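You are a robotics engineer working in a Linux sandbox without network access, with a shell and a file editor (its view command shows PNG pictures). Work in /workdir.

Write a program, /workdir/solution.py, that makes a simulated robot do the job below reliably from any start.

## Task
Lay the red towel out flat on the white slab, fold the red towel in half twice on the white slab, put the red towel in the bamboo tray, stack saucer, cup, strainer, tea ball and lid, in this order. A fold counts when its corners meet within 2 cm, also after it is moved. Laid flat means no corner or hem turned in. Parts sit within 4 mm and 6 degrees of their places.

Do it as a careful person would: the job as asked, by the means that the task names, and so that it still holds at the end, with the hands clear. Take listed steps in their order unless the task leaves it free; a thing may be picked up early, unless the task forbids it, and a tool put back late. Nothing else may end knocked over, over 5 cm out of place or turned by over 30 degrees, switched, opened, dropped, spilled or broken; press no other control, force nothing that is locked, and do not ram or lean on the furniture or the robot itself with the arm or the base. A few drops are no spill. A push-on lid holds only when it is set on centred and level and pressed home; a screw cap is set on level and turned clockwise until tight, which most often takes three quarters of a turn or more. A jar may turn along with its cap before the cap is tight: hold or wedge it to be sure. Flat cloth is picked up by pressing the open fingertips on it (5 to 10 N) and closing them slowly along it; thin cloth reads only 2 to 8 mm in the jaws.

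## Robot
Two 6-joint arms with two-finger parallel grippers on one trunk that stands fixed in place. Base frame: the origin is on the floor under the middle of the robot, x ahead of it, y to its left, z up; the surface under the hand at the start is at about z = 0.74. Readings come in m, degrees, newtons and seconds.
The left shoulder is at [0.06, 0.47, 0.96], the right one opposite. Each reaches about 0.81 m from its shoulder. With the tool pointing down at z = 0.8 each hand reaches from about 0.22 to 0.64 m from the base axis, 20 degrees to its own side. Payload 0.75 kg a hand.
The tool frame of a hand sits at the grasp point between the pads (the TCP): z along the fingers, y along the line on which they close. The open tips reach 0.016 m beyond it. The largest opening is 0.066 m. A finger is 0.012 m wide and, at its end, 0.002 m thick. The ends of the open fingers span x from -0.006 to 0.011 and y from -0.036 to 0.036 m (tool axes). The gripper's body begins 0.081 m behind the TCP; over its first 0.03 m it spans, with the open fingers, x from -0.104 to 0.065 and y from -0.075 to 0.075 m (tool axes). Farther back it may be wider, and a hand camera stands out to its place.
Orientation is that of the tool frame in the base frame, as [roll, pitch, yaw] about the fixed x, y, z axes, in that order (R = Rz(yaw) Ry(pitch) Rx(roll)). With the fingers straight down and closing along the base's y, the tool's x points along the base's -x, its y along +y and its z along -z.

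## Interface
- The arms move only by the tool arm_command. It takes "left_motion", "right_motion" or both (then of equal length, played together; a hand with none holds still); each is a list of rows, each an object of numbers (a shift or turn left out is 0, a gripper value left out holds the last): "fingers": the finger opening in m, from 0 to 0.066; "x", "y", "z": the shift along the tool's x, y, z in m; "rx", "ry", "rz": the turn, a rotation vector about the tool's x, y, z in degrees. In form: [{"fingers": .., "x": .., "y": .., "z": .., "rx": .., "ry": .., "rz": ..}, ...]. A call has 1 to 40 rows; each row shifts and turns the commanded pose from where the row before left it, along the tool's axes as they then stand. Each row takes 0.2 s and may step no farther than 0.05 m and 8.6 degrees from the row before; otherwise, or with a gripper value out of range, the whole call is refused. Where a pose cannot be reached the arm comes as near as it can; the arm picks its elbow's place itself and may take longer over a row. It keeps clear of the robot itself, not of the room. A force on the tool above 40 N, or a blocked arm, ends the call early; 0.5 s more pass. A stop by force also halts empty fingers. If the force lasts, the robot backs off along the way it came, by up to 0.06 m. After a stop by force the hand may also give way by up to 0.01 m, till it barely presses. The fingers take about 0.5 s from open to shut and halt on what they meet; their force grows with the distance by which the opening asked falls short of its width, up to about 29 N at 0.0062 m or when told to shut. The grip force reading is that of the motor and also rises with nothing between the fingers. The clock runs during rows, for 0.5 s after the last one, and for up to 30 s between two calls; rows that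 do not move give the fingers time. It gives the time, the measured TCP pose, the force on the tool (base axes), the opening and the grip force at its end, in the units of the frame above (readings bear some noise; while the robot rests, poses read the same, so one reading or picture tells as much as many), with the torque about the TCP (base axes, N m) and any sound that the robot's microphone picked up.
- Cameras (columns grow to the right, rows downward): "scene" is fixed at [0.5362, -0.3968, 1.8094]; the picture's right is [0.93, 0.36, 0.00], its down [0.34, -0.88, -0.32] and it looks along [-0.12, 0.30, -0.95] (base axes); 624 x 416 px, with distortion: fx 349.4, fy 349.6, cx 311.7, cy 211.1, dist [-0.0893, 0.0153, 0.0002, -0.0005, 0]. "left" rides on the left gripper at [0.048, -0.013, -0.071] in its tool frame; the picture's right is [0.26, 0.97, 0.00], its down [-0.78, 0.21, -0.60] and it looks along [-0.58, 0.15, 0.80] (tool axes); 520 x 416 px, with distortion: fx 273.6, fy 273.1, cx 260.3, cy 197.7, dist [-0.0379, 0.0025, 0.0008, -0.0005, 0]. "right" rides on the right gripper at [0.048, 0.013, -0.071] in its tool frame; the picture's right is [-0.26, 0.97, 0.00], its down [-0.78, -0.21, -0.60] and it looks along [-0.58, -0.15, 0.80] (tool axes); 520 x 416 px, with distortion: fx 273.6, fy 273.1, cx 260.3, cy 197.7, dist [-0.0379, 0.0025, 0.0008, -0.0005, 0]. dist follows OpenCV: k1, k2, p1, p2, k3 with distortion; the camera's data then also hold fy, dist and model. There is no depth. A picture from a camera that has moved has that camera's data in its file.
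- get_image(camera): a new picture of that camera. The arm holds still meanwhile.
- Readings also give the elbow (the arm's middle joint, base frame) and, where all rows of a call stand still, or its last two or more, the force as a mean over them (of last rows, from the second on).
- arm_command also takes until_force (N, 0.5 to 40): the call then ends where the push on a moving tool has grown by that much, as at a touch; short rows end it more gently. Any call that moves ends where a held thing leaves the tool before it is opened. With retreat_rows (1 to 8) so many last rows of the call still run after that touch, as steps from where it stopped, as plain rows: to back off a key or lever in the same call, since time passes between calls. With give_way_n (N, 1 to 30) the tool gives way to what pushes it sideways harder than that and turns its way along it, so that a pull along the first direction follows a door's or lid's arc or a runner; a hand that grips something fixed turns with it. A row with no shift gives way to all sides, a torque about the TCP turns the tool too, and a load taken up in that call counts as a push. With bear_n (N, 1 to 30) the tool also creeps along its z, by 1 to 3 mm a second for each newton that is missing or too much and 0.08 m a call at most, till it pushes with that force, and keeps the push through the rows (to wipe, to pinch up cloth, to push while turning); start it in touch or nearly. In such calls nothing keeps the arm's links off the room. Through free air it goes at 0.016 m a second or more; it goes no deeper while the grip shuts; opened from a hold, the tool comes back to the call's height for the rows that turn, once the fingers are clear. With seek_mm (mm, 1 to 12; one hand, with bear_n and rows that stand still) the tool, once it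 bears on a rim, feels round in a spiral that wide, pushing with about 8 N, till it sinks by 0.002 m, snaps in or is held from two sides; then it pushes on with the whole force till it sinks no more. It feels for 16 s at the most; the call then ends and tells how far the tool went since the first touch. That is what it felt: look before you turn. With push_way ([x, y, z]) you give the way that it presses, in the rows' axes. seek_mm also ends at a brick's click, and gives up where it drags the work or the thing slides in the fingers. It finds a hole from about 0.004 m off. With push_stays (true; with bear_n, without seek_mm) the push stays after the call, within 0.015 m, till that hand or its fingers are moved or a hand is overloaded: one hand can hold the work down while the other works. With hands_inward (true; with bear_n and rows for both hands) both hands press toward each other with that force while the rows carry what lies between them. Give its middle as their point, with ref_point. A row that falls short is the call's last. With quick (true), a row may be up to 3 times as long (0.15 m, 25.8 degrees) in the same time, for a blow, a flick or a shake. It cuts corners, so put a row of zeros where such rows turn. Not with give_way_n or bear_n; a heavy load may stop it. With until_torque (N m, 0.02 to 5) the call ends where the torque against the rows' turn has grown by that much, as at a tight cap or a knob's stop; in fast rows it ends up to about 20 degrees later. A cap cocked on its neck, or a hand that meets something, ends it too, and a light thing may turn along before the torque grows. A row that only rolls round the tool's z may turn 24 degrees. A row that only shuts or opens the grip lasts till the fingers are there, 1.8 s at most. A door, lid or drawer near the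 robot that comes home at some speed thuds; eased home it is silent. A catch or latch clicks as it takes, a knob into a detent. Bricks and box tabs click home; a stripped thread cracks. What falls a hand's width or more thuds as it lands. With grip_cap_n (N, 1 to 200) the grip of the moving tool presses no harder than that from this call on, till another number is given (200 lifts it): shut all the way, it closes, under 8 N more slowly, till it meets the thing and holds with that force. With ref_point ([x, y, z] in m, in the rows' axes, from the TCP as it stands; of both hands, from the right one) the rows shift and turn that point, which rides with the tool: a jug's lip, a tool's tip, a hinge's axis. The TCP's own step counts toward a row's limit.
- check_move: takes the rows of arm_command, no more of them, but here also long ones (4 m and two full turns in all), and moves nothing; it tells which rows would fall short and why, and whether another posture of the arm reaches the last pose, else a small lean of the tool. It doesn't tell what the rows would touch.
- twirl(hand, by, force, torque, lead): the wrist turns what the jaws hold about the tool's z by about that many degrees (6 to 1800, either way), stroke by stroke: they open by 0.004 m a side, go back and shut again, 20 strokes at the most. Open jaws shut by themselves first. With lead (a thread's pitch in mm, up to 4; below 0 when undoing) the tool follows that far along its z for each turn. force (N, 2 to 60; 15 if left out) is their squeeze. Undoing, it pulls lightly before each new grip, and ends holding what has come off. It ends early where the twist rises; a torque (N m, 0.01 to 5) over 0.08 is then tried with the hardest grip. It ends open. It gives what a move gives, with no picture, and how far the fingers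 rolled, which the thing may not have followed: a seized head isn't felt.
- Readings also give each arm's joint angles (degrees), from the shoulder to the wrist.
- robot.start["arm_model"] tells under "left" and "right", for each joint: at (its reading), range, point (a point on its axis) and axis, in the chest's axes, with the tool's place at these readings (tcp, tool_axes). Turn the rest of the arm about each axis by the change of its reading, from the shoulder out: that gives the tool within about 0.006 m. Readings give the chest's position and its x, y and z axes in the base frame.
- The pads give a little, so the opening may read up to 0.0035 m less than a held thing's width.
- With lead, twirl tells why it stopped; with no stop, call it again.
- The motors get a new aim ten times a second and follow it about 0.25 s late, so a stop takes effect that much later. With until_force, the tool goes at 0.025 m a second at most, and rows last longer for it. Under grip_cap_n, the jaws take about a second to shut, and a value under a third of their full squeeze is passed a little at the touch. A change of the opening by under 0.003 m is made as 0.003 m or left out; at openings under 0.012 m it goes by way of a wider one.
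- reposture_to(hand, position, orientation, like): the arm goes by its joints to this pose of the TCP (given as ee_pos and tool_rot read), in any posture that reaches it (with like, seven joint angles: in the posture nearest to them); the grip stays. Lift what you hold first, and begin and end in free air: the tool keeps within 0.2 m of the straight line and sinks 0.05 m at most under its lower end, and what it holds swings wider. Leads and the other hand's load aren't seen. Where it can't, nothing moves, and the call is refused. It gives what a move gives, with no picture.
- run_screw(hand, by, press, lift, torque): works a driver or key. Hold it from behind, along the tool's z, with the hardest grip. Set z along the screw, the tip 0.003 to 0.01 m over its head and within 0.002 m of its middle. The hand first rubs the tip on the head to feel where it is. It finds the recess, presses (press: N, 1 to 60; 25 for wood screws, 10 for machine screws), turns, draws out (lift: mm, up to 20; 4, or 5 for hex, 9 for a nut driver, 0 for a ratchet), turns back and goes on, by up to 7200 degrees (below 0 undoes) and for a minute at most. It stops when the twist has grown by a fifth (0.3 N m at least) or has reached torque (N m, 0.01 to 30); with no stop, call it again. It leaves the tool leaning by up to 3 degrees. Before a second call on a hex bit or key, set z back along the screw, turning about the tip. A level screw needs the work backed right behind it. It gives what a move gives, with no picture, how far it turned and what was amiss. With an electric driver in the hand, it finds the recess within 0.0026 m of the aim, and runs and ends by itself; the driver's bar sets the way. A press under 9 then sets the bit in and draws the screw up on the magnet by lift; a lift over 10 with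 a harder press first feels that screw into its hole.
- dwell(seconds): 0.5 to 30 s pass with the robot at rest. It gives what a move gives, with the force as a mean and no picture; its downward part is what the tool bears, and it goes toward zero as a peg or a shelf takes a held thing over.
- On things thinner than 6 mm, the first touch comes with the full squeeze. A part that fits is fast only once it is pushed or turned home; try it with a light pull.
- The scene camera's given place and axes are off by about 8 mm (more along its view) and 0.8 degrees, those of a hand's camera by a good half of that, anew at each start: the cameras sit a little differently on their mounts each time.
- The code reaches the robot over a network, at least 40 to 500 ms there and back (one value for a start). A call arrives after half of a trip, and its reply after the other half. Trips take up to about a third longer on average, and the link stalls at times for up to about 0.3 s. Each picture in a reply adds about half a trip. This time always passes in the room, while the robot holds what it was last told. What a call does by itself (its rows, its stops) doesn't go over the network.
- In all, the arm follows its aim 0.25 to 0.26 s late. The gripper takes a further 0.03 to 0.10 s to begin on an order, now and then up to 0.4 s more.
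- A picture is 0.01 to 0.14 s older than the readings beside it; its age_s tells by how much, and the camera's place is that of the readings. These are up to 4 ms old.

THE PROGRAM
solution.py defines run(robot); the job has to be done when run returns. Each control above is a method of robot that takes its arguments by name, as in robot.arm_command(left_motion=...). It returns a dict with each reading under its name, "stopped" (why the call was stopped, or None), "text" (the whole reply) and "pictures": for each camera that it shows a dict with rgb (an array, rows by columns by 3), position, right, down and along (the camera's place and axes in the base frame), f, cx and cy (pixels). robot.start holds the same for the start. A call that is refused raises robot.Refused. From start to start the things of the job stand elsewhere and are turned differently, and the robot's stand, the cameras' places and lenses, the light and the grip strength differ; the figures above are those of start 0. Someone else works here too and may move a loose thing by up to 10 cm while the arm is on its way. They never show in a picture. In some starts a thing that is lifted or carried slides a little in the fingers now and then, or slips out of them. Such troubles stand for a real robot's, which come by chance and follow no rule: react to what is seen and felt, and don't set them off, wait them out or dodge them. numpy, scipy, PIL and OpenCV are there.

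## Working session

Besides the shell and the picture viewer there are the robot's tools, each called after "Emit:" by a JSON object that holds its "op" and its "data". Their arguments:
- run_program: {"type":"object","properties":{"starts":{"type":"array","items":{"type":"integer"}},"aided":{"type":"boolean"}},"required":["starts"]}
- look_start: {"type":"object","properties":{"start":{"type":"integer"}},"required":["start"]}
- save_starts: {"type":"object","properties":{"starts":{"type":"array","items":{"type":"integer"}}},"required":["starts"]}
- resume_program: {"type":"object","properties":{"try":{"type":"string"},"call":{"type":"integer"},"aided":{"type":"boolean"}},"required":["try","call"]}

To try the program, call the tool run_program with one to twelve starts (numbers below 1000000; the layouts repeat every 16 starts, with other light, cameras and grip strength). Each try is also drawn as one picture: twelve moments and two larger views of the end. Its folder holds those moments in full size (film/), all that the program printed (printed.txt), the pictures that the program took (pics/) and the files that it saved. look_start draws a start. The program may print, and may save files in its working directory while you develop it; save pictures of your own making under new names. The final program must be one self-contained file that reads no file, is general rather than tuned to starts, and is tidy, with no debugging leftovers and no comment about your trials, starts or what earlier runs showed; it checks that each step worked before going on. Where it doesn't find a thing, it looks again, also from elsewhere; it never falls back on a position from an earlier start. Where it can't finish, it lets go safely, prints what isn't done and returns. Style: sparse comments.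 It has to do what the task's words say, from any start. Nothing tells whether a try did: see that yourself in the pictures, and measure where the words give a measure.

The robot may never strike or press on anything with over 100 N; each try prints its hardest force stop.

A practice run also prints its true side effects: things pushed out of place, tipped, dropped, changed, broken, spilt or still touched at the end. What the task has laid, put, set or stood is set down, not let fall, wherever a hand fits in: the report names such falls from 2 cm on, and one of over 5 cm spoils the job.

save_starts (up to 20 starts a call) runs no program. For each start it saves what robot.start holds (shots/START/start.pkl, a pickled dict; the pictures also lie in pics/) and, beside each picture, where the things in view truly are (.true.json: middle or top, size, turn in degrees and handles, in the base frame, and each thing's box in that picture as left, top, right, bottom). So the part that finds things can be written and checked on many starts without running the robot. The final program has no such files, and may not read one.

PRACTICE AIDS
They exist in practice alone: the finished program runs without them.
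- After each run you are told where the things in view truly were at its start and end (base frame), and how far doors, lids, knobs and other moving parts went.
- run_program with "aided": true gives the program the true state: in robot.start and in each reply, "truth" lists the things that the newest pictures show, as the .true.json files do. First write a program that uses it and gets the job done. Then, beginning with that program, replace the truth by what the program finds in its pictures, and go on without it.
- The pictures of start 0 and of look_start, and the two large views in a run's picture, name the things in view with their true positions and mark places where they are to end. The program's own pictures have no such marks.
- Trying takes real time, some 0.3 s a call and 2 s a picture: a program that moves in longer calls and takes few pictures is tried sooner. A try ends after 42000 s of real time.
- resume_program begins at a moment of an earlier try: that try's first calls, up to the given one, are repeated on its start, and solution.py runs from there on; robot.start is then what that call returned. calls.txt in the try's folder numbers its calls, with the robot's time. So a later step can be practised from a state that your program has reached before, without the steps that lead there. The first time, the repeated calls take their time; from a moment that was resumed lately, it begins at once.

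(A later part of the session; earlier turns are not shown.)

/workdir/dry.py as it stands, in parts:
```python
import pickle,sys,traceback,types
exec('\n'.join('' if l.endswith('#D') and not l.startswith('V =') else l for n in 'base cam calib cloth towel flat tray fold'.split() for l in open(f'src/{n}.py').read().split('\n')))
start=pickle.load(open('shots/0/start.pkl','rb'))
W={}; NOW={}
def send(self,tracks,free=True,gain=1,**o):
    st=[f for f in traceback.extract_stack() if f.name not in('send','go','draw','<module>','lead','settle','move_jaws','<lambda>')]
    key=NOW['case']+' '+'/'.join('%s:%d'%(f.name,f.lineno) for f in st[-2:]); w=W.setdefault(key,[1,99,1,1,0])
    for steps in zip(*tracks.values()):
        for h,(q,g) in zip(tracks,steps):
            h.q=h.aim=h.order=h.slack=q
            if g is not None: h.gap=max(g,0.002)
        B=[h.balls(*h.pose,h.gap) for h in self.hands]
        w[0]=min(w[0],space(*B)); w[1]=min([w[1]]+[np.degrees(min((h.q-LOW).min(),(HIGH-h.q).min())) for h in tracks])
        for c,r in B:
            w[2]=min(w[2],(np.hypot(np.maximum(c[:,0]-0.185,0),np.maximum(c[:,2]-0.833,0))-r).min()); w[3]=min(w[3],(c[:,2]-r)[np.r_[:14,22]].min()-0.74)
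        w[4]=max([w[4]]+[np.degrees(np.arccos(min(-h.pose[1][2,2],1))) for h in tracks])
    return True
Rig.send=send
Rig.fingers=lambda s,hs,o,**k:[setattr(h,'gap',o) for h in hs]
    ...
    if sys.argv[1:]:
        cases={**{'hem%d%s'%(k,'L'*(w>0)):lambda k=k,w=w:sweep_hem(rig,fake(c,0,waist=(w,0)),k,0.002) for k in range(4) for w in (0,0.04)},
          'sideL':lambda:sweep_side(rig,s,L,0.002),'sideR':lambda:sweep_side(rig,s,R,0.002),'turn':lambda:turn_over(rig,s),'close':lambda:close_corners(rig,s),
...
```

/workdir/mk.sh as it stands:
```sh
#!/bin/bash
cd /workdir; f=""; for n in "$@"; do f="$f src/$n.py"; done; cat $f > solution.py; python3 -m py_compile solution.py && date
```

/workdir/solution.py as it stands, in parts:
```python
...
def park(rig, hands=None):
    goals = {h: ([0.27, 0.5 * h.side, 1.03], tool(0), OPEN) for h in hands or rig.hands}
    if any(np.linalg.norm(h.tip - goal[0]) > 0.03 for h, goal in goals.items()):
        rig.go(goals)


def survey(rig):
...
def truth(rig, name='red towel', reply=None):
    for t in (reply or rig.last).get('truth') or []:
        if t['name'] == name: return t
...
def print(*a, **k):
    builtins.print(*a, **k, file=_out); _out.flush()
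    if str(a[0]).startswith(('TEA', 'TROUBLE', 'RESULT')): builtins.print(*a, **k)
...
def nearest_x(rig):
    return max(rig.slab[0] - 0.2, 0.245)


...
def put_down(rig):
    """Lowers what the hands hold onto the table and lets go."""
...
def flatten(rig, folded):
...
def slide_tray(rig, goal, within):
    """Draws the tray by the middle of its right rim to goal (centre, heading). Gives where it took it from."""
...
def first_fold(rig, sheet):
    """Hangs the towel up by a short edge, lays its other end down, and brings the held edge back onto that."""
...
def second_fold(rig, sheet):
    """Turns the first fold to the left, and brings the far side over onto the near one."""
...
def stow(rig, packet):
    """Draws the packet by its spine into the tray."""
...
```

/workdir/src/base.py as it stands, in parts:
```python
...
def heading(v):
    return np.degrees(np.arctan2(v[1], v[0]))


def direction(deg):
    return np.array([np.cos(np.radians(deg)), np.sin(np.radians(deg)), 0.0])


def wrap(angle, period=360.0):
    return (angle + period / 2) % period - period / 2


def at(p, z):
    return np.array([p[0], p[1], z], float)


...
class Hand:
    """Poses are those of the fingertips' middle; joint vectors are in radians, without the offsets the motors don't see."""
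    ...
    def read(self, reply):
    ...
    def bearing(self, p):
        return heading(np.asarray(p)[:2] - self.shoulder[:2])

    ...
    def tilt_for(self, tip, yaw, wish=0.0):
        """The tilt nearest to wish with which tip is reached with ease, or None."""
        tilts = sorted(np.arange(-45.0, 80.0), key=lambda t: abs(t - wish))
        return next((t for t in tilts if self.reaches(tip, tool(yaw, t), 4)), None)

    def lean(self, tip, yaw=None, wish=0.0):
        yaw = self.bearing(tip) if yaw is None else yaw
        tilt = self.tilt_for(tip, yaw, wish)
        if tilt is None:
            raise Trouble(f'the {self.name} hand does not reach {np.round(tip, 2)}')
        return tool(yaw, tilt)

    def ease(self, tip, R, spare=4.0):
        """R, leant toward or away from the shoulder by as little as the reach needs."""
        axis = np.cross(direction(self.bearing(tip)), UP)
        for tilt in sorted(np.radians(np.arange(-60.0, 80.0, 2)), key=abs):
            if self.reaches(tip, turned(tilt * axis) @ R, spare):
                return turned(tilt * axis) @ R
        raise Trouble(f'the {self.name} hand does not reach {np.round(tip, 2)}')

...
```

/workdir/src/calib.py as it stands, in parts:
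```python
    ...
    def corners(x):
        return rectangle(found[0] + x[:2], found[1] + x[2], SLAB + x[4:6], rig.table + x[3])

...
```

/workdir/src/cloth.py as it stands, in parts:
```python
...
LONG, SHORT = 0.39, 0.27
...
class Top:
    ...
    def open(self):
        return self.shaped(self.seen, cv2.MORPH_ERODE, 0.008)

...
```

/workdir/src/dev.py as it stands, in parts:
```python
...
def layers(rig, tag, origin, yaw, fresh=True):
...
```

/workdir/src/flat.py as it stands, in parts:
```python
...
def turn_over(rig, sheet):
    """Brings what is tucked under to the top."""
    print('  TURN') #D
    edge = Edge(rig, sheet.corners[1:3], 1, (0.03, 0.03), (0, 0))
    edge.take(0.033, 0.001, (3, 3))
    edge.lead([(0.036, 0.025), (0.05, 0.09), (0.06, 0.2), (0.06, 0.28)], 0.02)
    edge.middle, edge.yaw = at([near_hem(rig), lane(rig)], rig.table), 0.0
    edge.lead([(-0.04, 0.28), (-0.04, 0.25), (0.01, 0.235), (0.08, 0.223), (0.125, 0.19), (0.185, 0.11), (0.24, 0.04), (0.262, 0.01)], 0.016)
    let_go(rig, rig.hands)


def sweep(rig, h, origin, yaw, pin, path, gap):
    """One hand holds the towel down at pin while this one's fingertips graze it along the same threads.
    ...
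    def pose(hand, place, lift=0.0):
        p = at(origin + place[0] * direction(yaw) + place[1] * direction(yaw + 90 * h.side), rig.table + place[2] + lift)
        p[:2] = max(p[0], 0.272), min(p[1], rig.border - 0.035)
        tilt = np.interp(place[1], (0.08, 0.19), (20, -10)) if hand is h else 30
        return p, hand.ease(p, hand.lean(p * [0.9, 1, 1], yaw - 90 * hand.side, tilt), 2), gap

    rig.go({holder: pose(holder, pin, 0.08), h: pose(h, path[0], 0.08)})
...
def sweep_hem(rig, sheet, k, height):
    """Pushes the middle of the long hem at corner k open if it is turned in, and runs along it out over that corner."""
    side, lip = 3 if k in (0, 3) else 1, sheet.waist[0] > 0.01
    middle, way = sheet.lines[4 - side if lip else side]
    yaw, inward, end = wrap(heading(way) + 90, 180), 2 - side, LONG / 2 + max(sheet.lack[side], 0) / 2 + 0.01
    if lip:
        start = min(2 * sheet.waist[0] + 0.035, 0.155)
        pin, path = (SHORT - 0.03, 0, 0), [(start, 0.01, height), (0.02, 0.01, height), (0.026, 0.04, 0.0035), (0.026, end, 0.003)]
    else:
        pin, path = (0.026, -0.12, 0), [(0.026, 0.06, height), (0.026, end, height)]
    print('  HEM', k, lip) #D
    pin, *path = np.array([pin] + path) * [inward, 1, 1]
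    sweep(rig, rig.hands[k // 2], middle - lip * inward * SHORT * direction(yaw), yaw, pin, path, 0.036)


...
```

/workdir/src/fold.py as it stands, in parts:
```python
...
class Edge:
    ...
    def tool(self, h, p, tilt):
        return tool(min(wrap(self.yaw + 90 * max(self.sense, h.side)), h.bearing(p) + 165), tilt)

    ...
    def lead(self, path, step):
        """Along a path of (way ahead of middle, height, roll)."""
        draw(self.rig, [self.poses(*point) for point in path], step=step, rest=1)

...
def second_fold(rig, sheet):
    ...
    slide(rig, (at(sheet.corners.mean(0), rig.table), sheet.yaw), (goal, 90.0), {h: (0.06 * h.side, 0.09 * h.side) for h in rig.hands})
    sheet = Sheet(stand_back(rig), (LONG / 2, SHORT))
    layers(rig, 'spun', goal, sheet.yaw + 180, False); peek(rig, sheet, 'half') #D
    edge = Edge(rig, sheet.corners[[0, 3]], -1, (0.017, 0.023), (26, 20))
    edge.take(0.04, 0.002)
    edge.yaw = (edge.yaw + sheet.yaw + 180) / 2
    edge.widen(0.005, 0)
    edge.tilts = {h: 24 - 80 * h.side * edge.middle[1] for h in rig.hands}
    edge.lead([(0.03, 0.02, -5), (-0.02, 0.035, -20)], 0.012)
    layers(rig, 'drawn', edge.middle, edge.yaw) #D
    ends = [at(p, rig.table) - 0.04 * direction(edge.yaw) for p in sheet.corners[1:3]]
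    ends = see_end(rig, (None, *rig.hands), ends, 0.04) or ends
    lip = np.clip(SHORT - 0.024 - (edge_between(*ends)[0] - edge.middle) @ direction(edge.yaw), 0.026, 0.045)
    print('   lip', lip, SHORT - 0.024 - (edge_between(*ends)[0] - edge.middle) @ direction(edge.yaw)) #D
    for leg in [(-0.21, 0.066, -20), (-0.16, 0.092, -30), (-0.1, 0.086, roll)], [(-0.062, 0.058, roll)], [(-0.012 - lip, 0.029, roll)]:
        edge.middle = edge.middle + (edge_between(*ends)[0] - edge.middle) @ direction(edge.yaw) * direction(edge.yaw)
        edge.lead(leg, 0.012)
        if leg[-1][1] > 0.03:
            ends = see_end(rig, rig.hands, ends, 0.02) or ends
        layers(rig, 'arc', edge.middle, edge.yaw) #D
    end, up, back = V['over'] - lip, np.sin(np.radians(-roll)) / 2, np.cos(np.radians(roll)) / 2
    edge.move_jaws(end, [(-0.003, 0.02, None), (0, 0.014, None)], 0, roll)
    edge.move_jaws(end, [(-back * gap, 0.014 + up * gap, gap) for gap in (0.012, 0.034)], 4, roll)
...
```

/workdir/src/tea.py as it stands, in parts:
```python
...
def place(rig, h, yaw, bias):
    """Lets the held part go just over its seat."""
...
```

```bash
cd /workdir && sed -i 's/edge.take(0.033, 0.001, (3, 3))/edge.take(0.033, 0.001)/' src/flat.py && python3 - <<'EOF'
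s=open('/workdir/src/fold.py').read()
s=s.replace("""    edge.lead([(0.03, 0.02, -5), (-0.02, 0.035, -20)], 0.012)
    layers(rig, 'drawn', edge.middle, edge.yaw) #D
    ends = [at(p, rig.table) - 0.04 * direction(edge.yaw) for p in sheet.corners[1:3]]
""","""    away = 0.59 - edge.middle[0]
    edge.lead([(0.03, 0.02, -5), (-0.01, 0.033, -18), (-away, 0.035, -26)], 0.012)
    layers(rig, 'drawn', edge.middle, edge.yaw) #D
    ends = [at(p, rig.table) - (away + 0.02) * direction(edge.yaw) for p in sheet.corners[1:3]]
""").replace("SHORT - 0.024 - (edge","SHORT - 0.004 - away - (edge").replace("[(-0.21, 0.066, -20), (-0.16, 0.092, -30)","[(-0.21, 0.066, -26), (-0.16, 0.092, -30)")
open('/workdir/src/fold.py','w').write(s)
s=open('/workdir/dry.py').read()
s=s.replace("exec('\\n'.join(","SRC=list(").replace(".read().split('\\n')))\n",".read().split('\\n')); exec('\\n'.join(SRC))\n").replace("'/'.join('%s:%d'%(f.name,f.lineno) for f in st[-2:])","'/'.join(f.name for f in st[-2:])+' '+SRC[st[-1].lineno-1].strip()[:44]*(st[-1].filename=='<string>') if st else ''").replace("%-42s","%-75s")
open('/workdir/dry.py','w').write(s)
EOF
python3 dry.py | head -30;  python3 dry.py 1 | cut -c1-150 | head -70
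```

```text
== 0.448 -0.02 0.24
  fold first_fold edge.lead([(0.075, 0.4)], 0.02)                             apart 30 joint 2.6 stand 164 low 265 tilt 65
  fold land/swing draw(self.rig, path, step=step, rest=2, free                apart 70 joint 1.4 stand 292 low 379 tilt 62
  fold second_fold edge.lead(leg, 0.012)                                      apart 28 joint 0.1 stand 64 low 43 tilt 56
  fold second_fold edge.move_jaws(end, [(0.036, 0.014 + up * 0.               apart 44 joint 6.7 stand 7 low 39 tilt 46
  fold second_fold edge.move_jaws(end, [(-0.02, 0.045, 0), (-0.               apart 44 joint 3.7 stand 14 low 17 tilt 46
== 0.448 0.03 0.145
  fold first_fold edge.lead([(0.075, 0.4)], 0.02)                             apart 30 joint 2.6 stand 164 low 265 tilt 65
  fold land/swing draw(self.rig, path, step=step, rest=2, free                apart 70 joint 1.4 stand 292 low 379 tilt 62
  fold second_fold edge.lead(leg, 0.012)                                      apart 28 joint 0.4 stand 64 low 43 tilt 56
  fold second_fold edge.move_jaws(end, [(0.036, 0.014 + up * 0.               apart 44 joint 6.5 stand 7 low 39 tilt 46
  fold second_fold edge.move_jaws(end, [(-0.02, 0.045, 0), (-0.               apart 44 joint 3.5 stand 14 low 17 tilt 46
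== 0.448 0.08 0.2
  fold first_fold edge.lead([(0.075, 0.4)], 0.02)                             apart 30 joint 2.6 stand 164 low 265 tilt 65
  fold land/swing draw(self.rig, path, step=step, rest=2, free                apart 70 joint 1.4 stand 292 low 379 tilt 62
  fold second_fold edge.lead(leg, 0.012)                                      apart 28 joint 0.1 stand 64 low 43 tilt 56
  fold second_fold edge.move_jaws(end, [(0.036, 0.014 + up * 0.               apart 44 joint 6.7 stand 7 low 39 tilt 46
  fold second_fold edge.move_jaws(end, [(-0.02, 0.045, 0), (-0.               apart 44 joint 3.7 stand 14 low 17 tilt 46
== 0.498 -0.07 0.23
  fold first_fold edge.lead([(0.075, 0.4)], 0.02)                             apart 30 joint 1.8 stand 163 low 265 tilt 65
  fold land/swing draw(self.rig, path, step=step, rest=2, free                apart 70 joint 0.4 stand 293 low 379 tilt 62
  fold second_fold edge.lead(leg, 0.012)                                      apart 27 joint 0.1 stand 63 low 42 tilt 56
  fold second_fold edge.move_jaws(end, [(0.036, 0.014 + up * 0.               apart 44 joint 5.9 stand 6 low 38 tilt 46
  fold second_fold edge.move_jaws(end, [(-0.02, 0.045, 0), (-0.               apart 44 joint 2.9 stand 13 low 16 tilt 46
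== 0.498 0.03 0.24
  fold first_fold edge.lead([(0.075, 0.4)], 0.02)                             apart 30 joint 1.9 stand 165 low 265 tilt 65
  fold land/swing draw(self.rig, path, step=step, rest=2, free                apart 70 joint 1.3 stand 289 low 379 tilt 62
  fold second_fold edge.lead(leg, 0.012)                                      apart 28 joint 0.1 stand 64 low 43 tilt 56
  fold second_fold edge.move_jaws(end, [(0.036, 0.014 + up * 0.               apart 44 joint 6.7 stand 7 low 39 tilt 46
  fold second_fold edge.move_jaws(end, [(-0.02, 0.045, 0), (-0.               apart 44 joint 3.7 stand 14 low 17 tilt 46
== 0.448 -0.02 0.24
  hem0 sweep_hem/sweep rig.send({holder: [(holder.pushing(-9 * UP),           apart 82 joint 17.3 stand 188 low 16 tilt 27
  hem0 sweep_hem/sweep rig.go({h: [pose(h, place) for place in path           apart 83 joint 3.6 stand 193 low 16 tilt 23
  hem1L sweep_hem/sweep rig.send({holder: [(holder.pushing(-9 * UP),          apart 14 joint 6.3 stand 129 low 11 tilt 26
  hem1L sweep_hem/sweep rig.go({h: [pose(h, place) for place in path          apart 16 joint 14.1 stand 33 low 11 tilt 20
  hem2 sweep_hem/sweep rig.send({holder: [(holder.pushing(-9 * UP),           apart 88 joint 5.2 stand 34 low 18 tilt 31
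  hem2 sweep_hem/sweep rig.go({h: [pose(h, place) for place in path           apart 86 joint 8.0 stand 34 low 18 tilt 20
  hem2L sweep_hem/sweep rig.go({holder: pose(holder, pin, 0.08), h:           apart 34 joint 1.9 stand 45 low 13 tilt 34
  hem2L sweep_hem/sweep rig.send({holder: [(holder.pushing(-9 * UP),          apart 12 joint 0.3 stand 129 low -11 tilt 35
  hem2L sweep_hem/sweep rig.go({h: [pose(h, place) for place in path          apart 13 joint 9.5 stand 33 low -11 tilt 20
  hem3 sweep_hem/sweep rig.send({holder: [(holder.pushing(-9 * UP),           apart 81 joint 10.4 stand 225 low 13 tilt 26
  hem3 sweep_hem/sweep rig.go({h: [pose(h, place) for place in path           apart 78 joint 12.8 stand 225 low 13 tilt 20
  hem3L sweep_hem/sweep rig.send({holder: [(holder.pushing(-9 * UP),          apart 29 joint 10.3 stand 37 low 17 tilt 27
  hem3L sweep_hem/sweep rig.go({h: [pose(h, place) for place in path          apart 32 joint 4.0 stand 37 low 17 tilt 20
  sideR sweep_side/sweep rig.send({holder: [(holder.pushing(-9 * UP),         apart 78 joint 16.6 stand 140 low 19 tilt 27
  sideR sweep_side/sweep rig.go({h: [pose(h, place) for place in path         apart 76 joint 20.8 stand 140 low 19 tilt 20
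  diagL take_diagonal/trail draw(rig, [{h: carry(h, p, tilt)} for p, til      apart 296 joint 6.3 stand 58 low 83 tilt 60
  diagL take_diagonal/trail draw(rig, [{h: carry(h, near + share * (far       apart 256 joint 8.0 stand 201 low 269 tilt 57
  diagR take_diagonal/trail draw(rig, [{h: carry(h, p, tilt)} for p, til      apart 296 joint 7.3 stand 58 low 83 tilt 60
  diagR take_diagonal/trail draw(rig, [{h: carry(h, near + share * (far       apart 246 joint 11.4 stand 201 low 207 tilt 58
== 0.448 0.03 0.145
hem0L                                         ~~~~~~~~~^^^^^^^^^^^^^^^^^^^^^^^^^^^^^^^^^^^
  File "<string>", line 1112, in sweep_hem
  File "<string>", line 1095, in sweep
  File "<string>", line 1090, in pose
  File "<string>", line 171, in lean
Trouble: the left hand does not reach [ 0.47 -0.07  0.74]

hem2L                                         ~~~~~~~~~^^^^^^^^^^^^^^^^^^^^^^^^^^^^^^^^^^^
  File "<string>", line 1112, in sweep_hem
  File "<string>", line 1093, in sweep
  File "<string>", line 1090, in pose
  File "<string>", line 171, in lean
Trouble: the left hand does not reach [ 0.46 -0.08  0.74]

  hem0 sweep_hem/sweep rig.send({holder: [(holder.pushing(-9 * UP),           apart 97 joint 19.4 stand 188 low 18 tilt 27
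  hem0 sweep_hem/sweep rig.go({h: [pose(h, place) for place in path           apart 99 joint 2.2 stand 187 low 18 tilt 30
                                                                              apart 28 joint 0.3 stand 25 low 44 tilt 42
  hem0L sweep_hem/sweep rig.send({holder: [(holder.pushing(-9 * UP),          apart 34 joint 5.4 stand 38 low 18 tilt 31
  hem1L sweep_hem/sweep rig.send({holder: [(holder.pushing(-9 * UP),          apart 14 joint 10.6 stand 129 low 13 tilt 26
  hem1L sweep_hem/sweep rig.go({h: [pose(h, place) for place in path          apart 17 joint 7.5 stand 33 low 13 tilt 20
  hem3 sweep_hem/sweep rig.send({holder: [(holder.pushing(-9 * UP),           apart 82 joint 6.1 stand 209 low 11 tilt 26
  hem3 sweep_hem/sweep rig.go({h: [pose(h, place) for place in path           apart 79 joint 16.5 stand 209 low 11 tilt 20
  hem3L sweep_hem/sweep rig.send({holder: [(holder.pushing(-9 * UP),          apart 29 joint 14.0 stand 37 low 14 tilt 26
  hem3L sweep_hem/sweep rig.go({h: [pose(h, place) for place in path          apart 31 joint 9.7 stand 37 low 14 tilt 20
  sideR sweep_side/sweep rig.send({holder: [(holder.pushing(-9 * UP),         apart 79 joint 17.7 stand 140 low 17 tilt 27
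  sideR sweep_side/sweep rig.go({h: [pose(h, place) for place in path         apart 77 joint 19.0 stand 140 low 17 tilt 20
  diagL take_diagonal/trail draw(rig, [{h: carry(h, p, tilt)} for p, til      apart 284 joint 5.1 stand 41 low 71 tilt 60
  diagL take_diagonal/trail draw(rig, [{h: carry(h, near + share * (far       apart 256 joint 7.5 stand 201 low 269 tilt 57
  diagR take_diagonal/trail draw(rig, [{h: carry(h, p, tilt)} for p, til      apart 320 joint 7.6 stand 58 low 84 tilt 55
  diagR take_diagonal/trail draw(rig, [{h: carry(h, near + share * (far       apart 269 joint 14.1 stand 201 low 207 tilt 53
  lay lay/lay_out draw(rig, [abreast(rig, end + share * (0.68                 apart 210 joint 5.1 stand 37 low 74 tilt 50
== 0.448 0.08 0.2
  hem0 sweep_hem/sweep rig.send({holder: [(holder.pushing(-9 * UP),           apart 80 joint 12.5 stand 230 low 14 tilt 26
  hem0 sweep_hem/sweep rig.go({h: [pose(h, place) for place in path           apart 77 joint 10.2 stand 226 low 14 tilt 20
  hem0L sweep_hem/sweep rig.send({holder: [(holder.pushing(-9 * UP),          apart 29 joint 8.7 stand 37 low 18 tilt 27
  hem0L sweep_hem/sweep rig.go({h: [pose(h, place) for place in path          apart 33 joint 4.1 stand 37 low 18 tilt 23
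  hem1L sweep_hem/sweep rig.send({holder: [(holder.pushing(-9 * UP),          apart 11 joint 0.3 stand 129 low -1 tilt 30
  hem1L sweep_hem/sweep rig.go({h: [pose(h, place) for place in path          apart 12 joint 10.9 stand 33 low -1 tilt 20
  hem2L sweep_hem/sweep rig.send({holder: [(holder.pushing(-9 * UP),          apart 15 joint 3.1 stand 129 low 9 tilt 25
  hem2L sweep_hem/sweep rig.go({h: [pose(h, place) for place in path          apart 17 joint 14.4 stand 33 low 9 tilt 20
  hem3 sweep_hem/sweep rig.send({holder: [(holder.pushing(-9 * UP),           apart 79 joint 15.9 stand 200 low 16 tilt 26
  hem3 sweep_hem/sweep rig.go({h: [pose(h, place) for place in path           apart 76 joint 3.6 stand 195 low 16 tilt 20
  diagL take_diagonal/trail draw(rig, [{h: carry(h, p, tilt)} for p, til      apart 296 joint 7.5 stand 58 low 83 tilt 60
  diagL take_diagonal/trail draw(rig, [{h: carry(h, near + share * (far       apart 256 joint 8.0 stand 201 low 269 tilt 57
  diagR take_diagonal/trail draw(rig, [{h: carry(h, p, tilt)} for p, til      apart 296 joint 5.9 stand 58 low 83 tilt 60
  diagR take_diagonal/trail draw(rig, [{h: carry(h, near + share * (far       apart 246 joint 11.4 stand 201 low 207 tilt 58
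== 0.498 -0.07 0.23
hem0                                         ~~~~~~~~~^^^^^^^^^^^^^^^^^^^^^^^^^^^^^^^^^^^
  File "<string>", line 1112, in sweep_hem
```

```bash
cd /workdir && python3 - <<'EOF'
s=open('/workdir/src/flat.py').read()
s=s.replace("""        tilt = np.interp(place[1], (0.08, 0.19), (20, -10)) if hand is h else 30
        return p, hand.ease(p, hand.lean(p * [0.9, 1, 1], yaw - 90 * hand.side, tilt), 2), gap
""","""        if hand is holder:
            return p, hand.lean(p, hand.bearing(p) - 10 * hand.side, 28), gap
        tilt = np.interp(place[1], (0.08, 0.19), (20, -10))
        return p, h.ease(p, tool(yaw - 90 * h.side, max(tilt, min(h.tilt_for(p * [0.9, 1, 1], yaw - 90 * h.side, tilt) or 0, 30))), 2), gap
""")
s=s.replace("""        return p, h.ease(p, tool(yaw - 90 * h.side, max(tilt, min(h.tilt_for(p * [0.9, 1, 1], yaw - 90 * h.side, tilt) or 0, 30))), 2), gap
""","""        return p, h.ease(p, tool(yaw - 90 * h.side, tilt), 2), gap
""")
open('/workdir/src/flat.py','w').write(s)
s=open('/workdir/dry.py').read()
s=s.replace("Rig.send=send","Rig.send=send; Hand.pushing=lambda s,f:s.aim").replace("w[4]>50","w[4]>66")
open('/workdir/dry.py','w').write(s)
EOF
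python3 dry.py 1 | cut -c1-150 | head -70
```

```text
== 0.448 -0.02 0.24
  hem1L sweep_hem/sweep rig.go({holder: pose(holder, pin, 0.08), h:           apart -11 joint 17.3 stand 50 low 66 tilt 28
  hem1L sweep_hem/sweep rig.go({holder: pose(holder, pin), h: pose(h          apart -11 joint 14.6 stand 129 low 40 tilt 28
  hem1L sweep_hem/sweep rig.send({holder: [(holder.pushing(-9 * UP),          apart -6 joint 14.6 stand 129 low 40 tilt 28
  hem1L sweep_hem/sweep rig.go({h: [pose(h, place) for place in path          apart -11 joint 14.1 stand 33 low 40 tilt 20
  hem2L sweep_hem/sweep rig.go({holder: pose(holder, pin, 0.08), h:           apart -6 joint 6.4 stand 50 low 61 tilt 31
  hem2L sweep_hem/sweep rig.go({holder: pose(holder, pin), h: pose(h          apart -4 joint 4.6 stand 129 low 32 tilt 33
  hem2L sweep_hem/sweep rig.send({holder: [(holder.pushing(-9 * UP),          apart 3 joint 4.6 stand 129 low 32 tilt 33
  hem2L sweep_hem/sweep rig.go({h: [pose(h, place) for place in path          apart 2 joint 9.5 stand 33 low 32 tilt 20
== 0.448 0.03 0.145
hem2L                                         ~~~~~~~~~^^^^^^^^^^^^^^^^^^^^^^^^^^^^^^^^^^^
  File "<string>", line 1114, in sweep_hem
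  File "<string>", line 1095, in sweep
  File "<string>", line 1090, in pose
  File "<string>", line 171, in lean
Trouble: the left hand does not reach [ 0.52 -0.08  0.74]

                                                                              apart -0 joint 0.3 stand 25 low 112 tilt 35
  hem0L sweep_hem/sweep rig.go({holder: pose(holder, pin), h: pose(h          apart 12 joint 3.2 stand 31 low 52 tilt 26
  hem0L sweep_hem/sweep rig.send({holder: [(holder.pushing(-9 * UP),          apart 12 joint 4.1 stand 31 low 52 tilt 19
  hem0L sweep_hem/sweep rig.go({h: [pose(h, place) for place in path          apart 20 joint 2.1 stand 31 low 14 tilt 45
  hem1L sweep_hem/sweep rig.go({holder: pose(holder, pin, 0.08), h:           apart -14 joint 13.0 stand 50 low 66 tilt 28
  hem1L sweep_hem/sweep rig.go({holder: pose(holder, pin), h: pose(h          apart -13 joint 8.8 stand 129 low 40 tilt 28
  hem1L sweep_hem/sweep rig.send({holder: [(holder.pushing(-9 * UP),          apart -8 joint 10.2 stand 129 low 40 tilt 28
  hem1L sweep_hem/sweep rig.go({h: [pose(h, place) for place in path          apart -14 joint 7.5 stand 33 low 40 tilt 20
  hem2L sweep_hem/sweep rig.go({holder: pose(holder, pin, 0.08), h:           apart 9 joint 5.0 stand 150 low 109 tilt 35
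== 0.448 0.08 0.2
  hem1L sweep_hem/sweep rig.go({holder: pose(holder, pin, 0.08), h:           apart -7 joint 8.3 stand 50 low 66 tilt 28
  hem1L sweep_hem/sweep rig.go({holder: pose(holder, pin), h: pose(h          apart -6 joint 5.4 stand 129 low 40 tilt 28
  hem1L sweep_hem/sweep rig.send({holder: [(holder.pushing(-9 * UP),          apart -2 joint 5.4 stand 129 low 40 tilt 28
  hem1L sweep_hem/sweep rig.go({h: [pose(h, place) for place in path          apart -7 joint 10.9 stand 33 low 40 tilt 20
  hem2L sweep_hem/sweep rig.go({holder: pose(holder, pin, 0.08), h:           apart -10 joint 15.1 stand 50 low 66 tilt 28
  hem2L sweep_hem/sweep rig.go({holder: pose(holder, pin), h: pose(h          apart -9 joint 12.2 stand 129 low 40 tilt 28
  hem2L sweep_hem/sweep rig.send({holder: [(holder.pushing(-9 * UP),          apart -4 joint 12.2 stand 129 low 40 tilt 28
  hem2L sweep_hem/sweep rig.go({h: [pose(h, place) for place in path          apart -10 joint 14.4 stand 33 low 40 tilt 20
== 0.498 -0.07 0.23
hem0L                                         ~~~~~~~~~^^^^^^^^^^^^^^^^^^^^^^^^^^^^^^^^^^^
  File "<string>", line 1114, in sweep_hem
  File "<string>", line 1097, in sweep
  File "<string>", line 1092, in pose
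  File "<string>", line 180, in ease
Trouble: the left hand does not reach [ 0.55 -0.08  0.74]

hem2L                                         ~~~~~~~~~^^^^^^^^^^^^^^^^^^^^^^^^^^^^^^^^^^^
  File "<string>", line 1114, in sweep_hem
  File "<string>", line 1095, in sweep
  File "<string>", line 1090, in pose
  File "<string>", line 171, in lean
Trouble: the left hand does not reach [ 0.54 -0.09  0.74]

                                                                              apart 6 joint 3.9 stand 64 low 74 tilt 47
  hem0L sweep_hem/sweep rig.go({holder: pose(holder, pin), h: pose(h          apart 12 joint 3.3 stand 58 low 49 tilt 31
  hem0L sweep_hem/sweep rig.send({holder: [(holder.pushing(-9 * UP),          apart 12 joint 4.5 stand 58 low 49 tilt 19
  hem1L sweep_hem/sweep rig.go({holder: pose(holder, pin, 0.08), h:           apart -14 joint 6.4 stand 75 low 66 tilt 28
  hem1L sweep_hem/sweep rig.go({holder: pose(holder, pin), h: pose(h          apart -13 joint 3.8 stand 153 low 40 tilt 28
  hem1L sweep_hem/sweep rig.send({holder: [(holder.pushing(-9 * UP),          apart -5 joint 12.4 stand 153 low 40 tilt 28
  hem1L sweep_hem/sweep rig.go({h: [pose(h, place) for place in path          apart -11 joint 2.5 stand 61 low 40 tilt 23
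== 0.498 0.03 0.24
  hem1L sweep_hem/sweep rig.go({holder: pose(holder, pin, 0.08), h:           apart -10 joint 6.2 stand 75 low 63 tilt 30
  hem1L sweep_hem/sweep rig.go({holder: pose(holder, pin), h: pose(h          apart -8 joint 4.1 stand 157 low 35 tilt 31
  hem1L sweep_hem/sweep rig.send({holder: [(holder.pushing(-9 * UP),          apart -1 joint 4.1 stand 157 low 35 tilt 31
  hem1L sweep_hem/sweep rig.go({h: [pose(h, place) for place in path          apart -5 joint 14.7 stand 61 low 35 tilt 20
  hem2L sweep_hem/sweep rig.go({holder: pose(holder, pin, 0.08), h:           apart -11 joint 8.7 stand 75 low 66 tilt 28
  hem2L sweep_hem/sweep rig.go({holder: pose(holder, pin), h: pose(h          apart -10 joint 5.8 stand 157 low 40 tilt 28
  hem2L sweep_hem/sweep rig.send({holder: [(holder.pushing(-9 * UP),          apart -6 joint 5.8 stand 157 low 40 tilt 28
  hem2L sweep_hem/sweep rig.go({h: [pose(h, place) for place in path          apart -11 joint 15.2 stand 61 low 40 tilt 20
```

```bash
cd /workdir && python3 - <<'EOF'
s=open('/workdir/src/flat.py').read()
s=s.replace("hand.lean(p, hand.bearing(p) - 10 * hand.side, 28)","hand.lean(p, 0.3 * hand.bearing(p) - 63 * hand.side, 30)")
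s=s.replace("""    yaw, inward, end = wrap(heading(way) + 90, 180), 2 - side, LONG / 2 + max(sheet.lack[side], 0) / 2 + 0.01
    if lip:
        start = min(2 * sheet.waist[0] + 0.035, 0.155)
        pin, path = (SHORT - 0.03, 0, 0), [(start""","""    yaw, inward, end = wrap(heading(way) + 90, 180), 2 - side, LONG / 2 + max(sheet.lack[side], 0) / 2 + 0.01
    h = rig.hands[int((middle[1] < 0) == (side == 3)) if lip else k // 2]
    if lip:
        start = min(2 * sheet.waist[0] + 0.035, 0.14)
        pin, path = (SHORT - 0.035, -0.02, 0), [(start""").replace("sweep(rig, rig.hands[k // 2], middle","sweep(rig, h, middle")
open('/workdir/src/flat.py','w').write(s)
s=open('/workdir/dry.py').read()
s=s.replace("for w in (0,0.04)","for w in (0,0.06)")
open('/workdir/dry.py','w').write(s)
EOF
python3 dry.py 1 | cut -c1-150 | head -70
```

```text
== 0.448 -0.02 0.24
== 0.448 0.03 0.145
                                                                              apart 138 joint 0.3 stand 25 low 112 tilt 30
== 0.448 0.08 0.2
  hem0L sweep_hem/sweep rig.go({holder: pose(holder, pin), h: pose(h          apart 11 joint 5.0 stand 40 low 41 tilt 29
  hem0L sweep_hem/sweep rig.send({holder: [(holder.pushing(-9 * UP),          apart 11 joint 5.0 stand 40 low 41 tilt 27
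  hem3L sweep_hem/sweep rig.go({holder: pose(holder, pin), h: pose(h          apart 11 joint 5.0 stand 40 low 41 tilt 30
  hem3L sweep_hem/sweep rig.send({holder: [(holder.pushing(-9 * UP),          apart 11 joint 5.0 stand 40 low 41 tilt 27
== 0.498 -0.07 0.23
== 0.498 0.03 0.24
```

```bash
cd /workdir && cat > src/e54.py <<'EOF'

def job(rig):
    import traceback
    survey(rig); park(rig)
    home = slide_tray(rig, (np.array([nearest_x(rig) + 0.182, min(-0.47, rig.slab[1] - 0.43), rig.table]), 0.0), 0.02)
    folded = False
    for _ in range(8):
        if rig.last['clock'] > 520: break
        try:
            was, folded = folded, False
            sheet = flatten(rig, was); folded = True
            t = truth(rig, reply=rig.seen); print('FLAT', t and t['lies_open'], t and t['top_z'], rig.last['clock'])
            stow(rig, second_fold(rig, first_fold(rig, sheet)))
        except Exception as e:
            print('FAILED', repr(e), [l.split(' in ')[-1] + l.split(',')[1][5:] for l in traceback.format_exc().split('\n') if 'File' in l][1:], rig.last['clock']); put_down(rig)
EOF
./mk.sh base cam calib cloth dev towel flat tray fold e54; cat dog.txt; python3 -m pyflakes solution.py 2>/dev/null | head
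```

```text
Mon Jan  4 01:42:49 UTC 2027
4200
```

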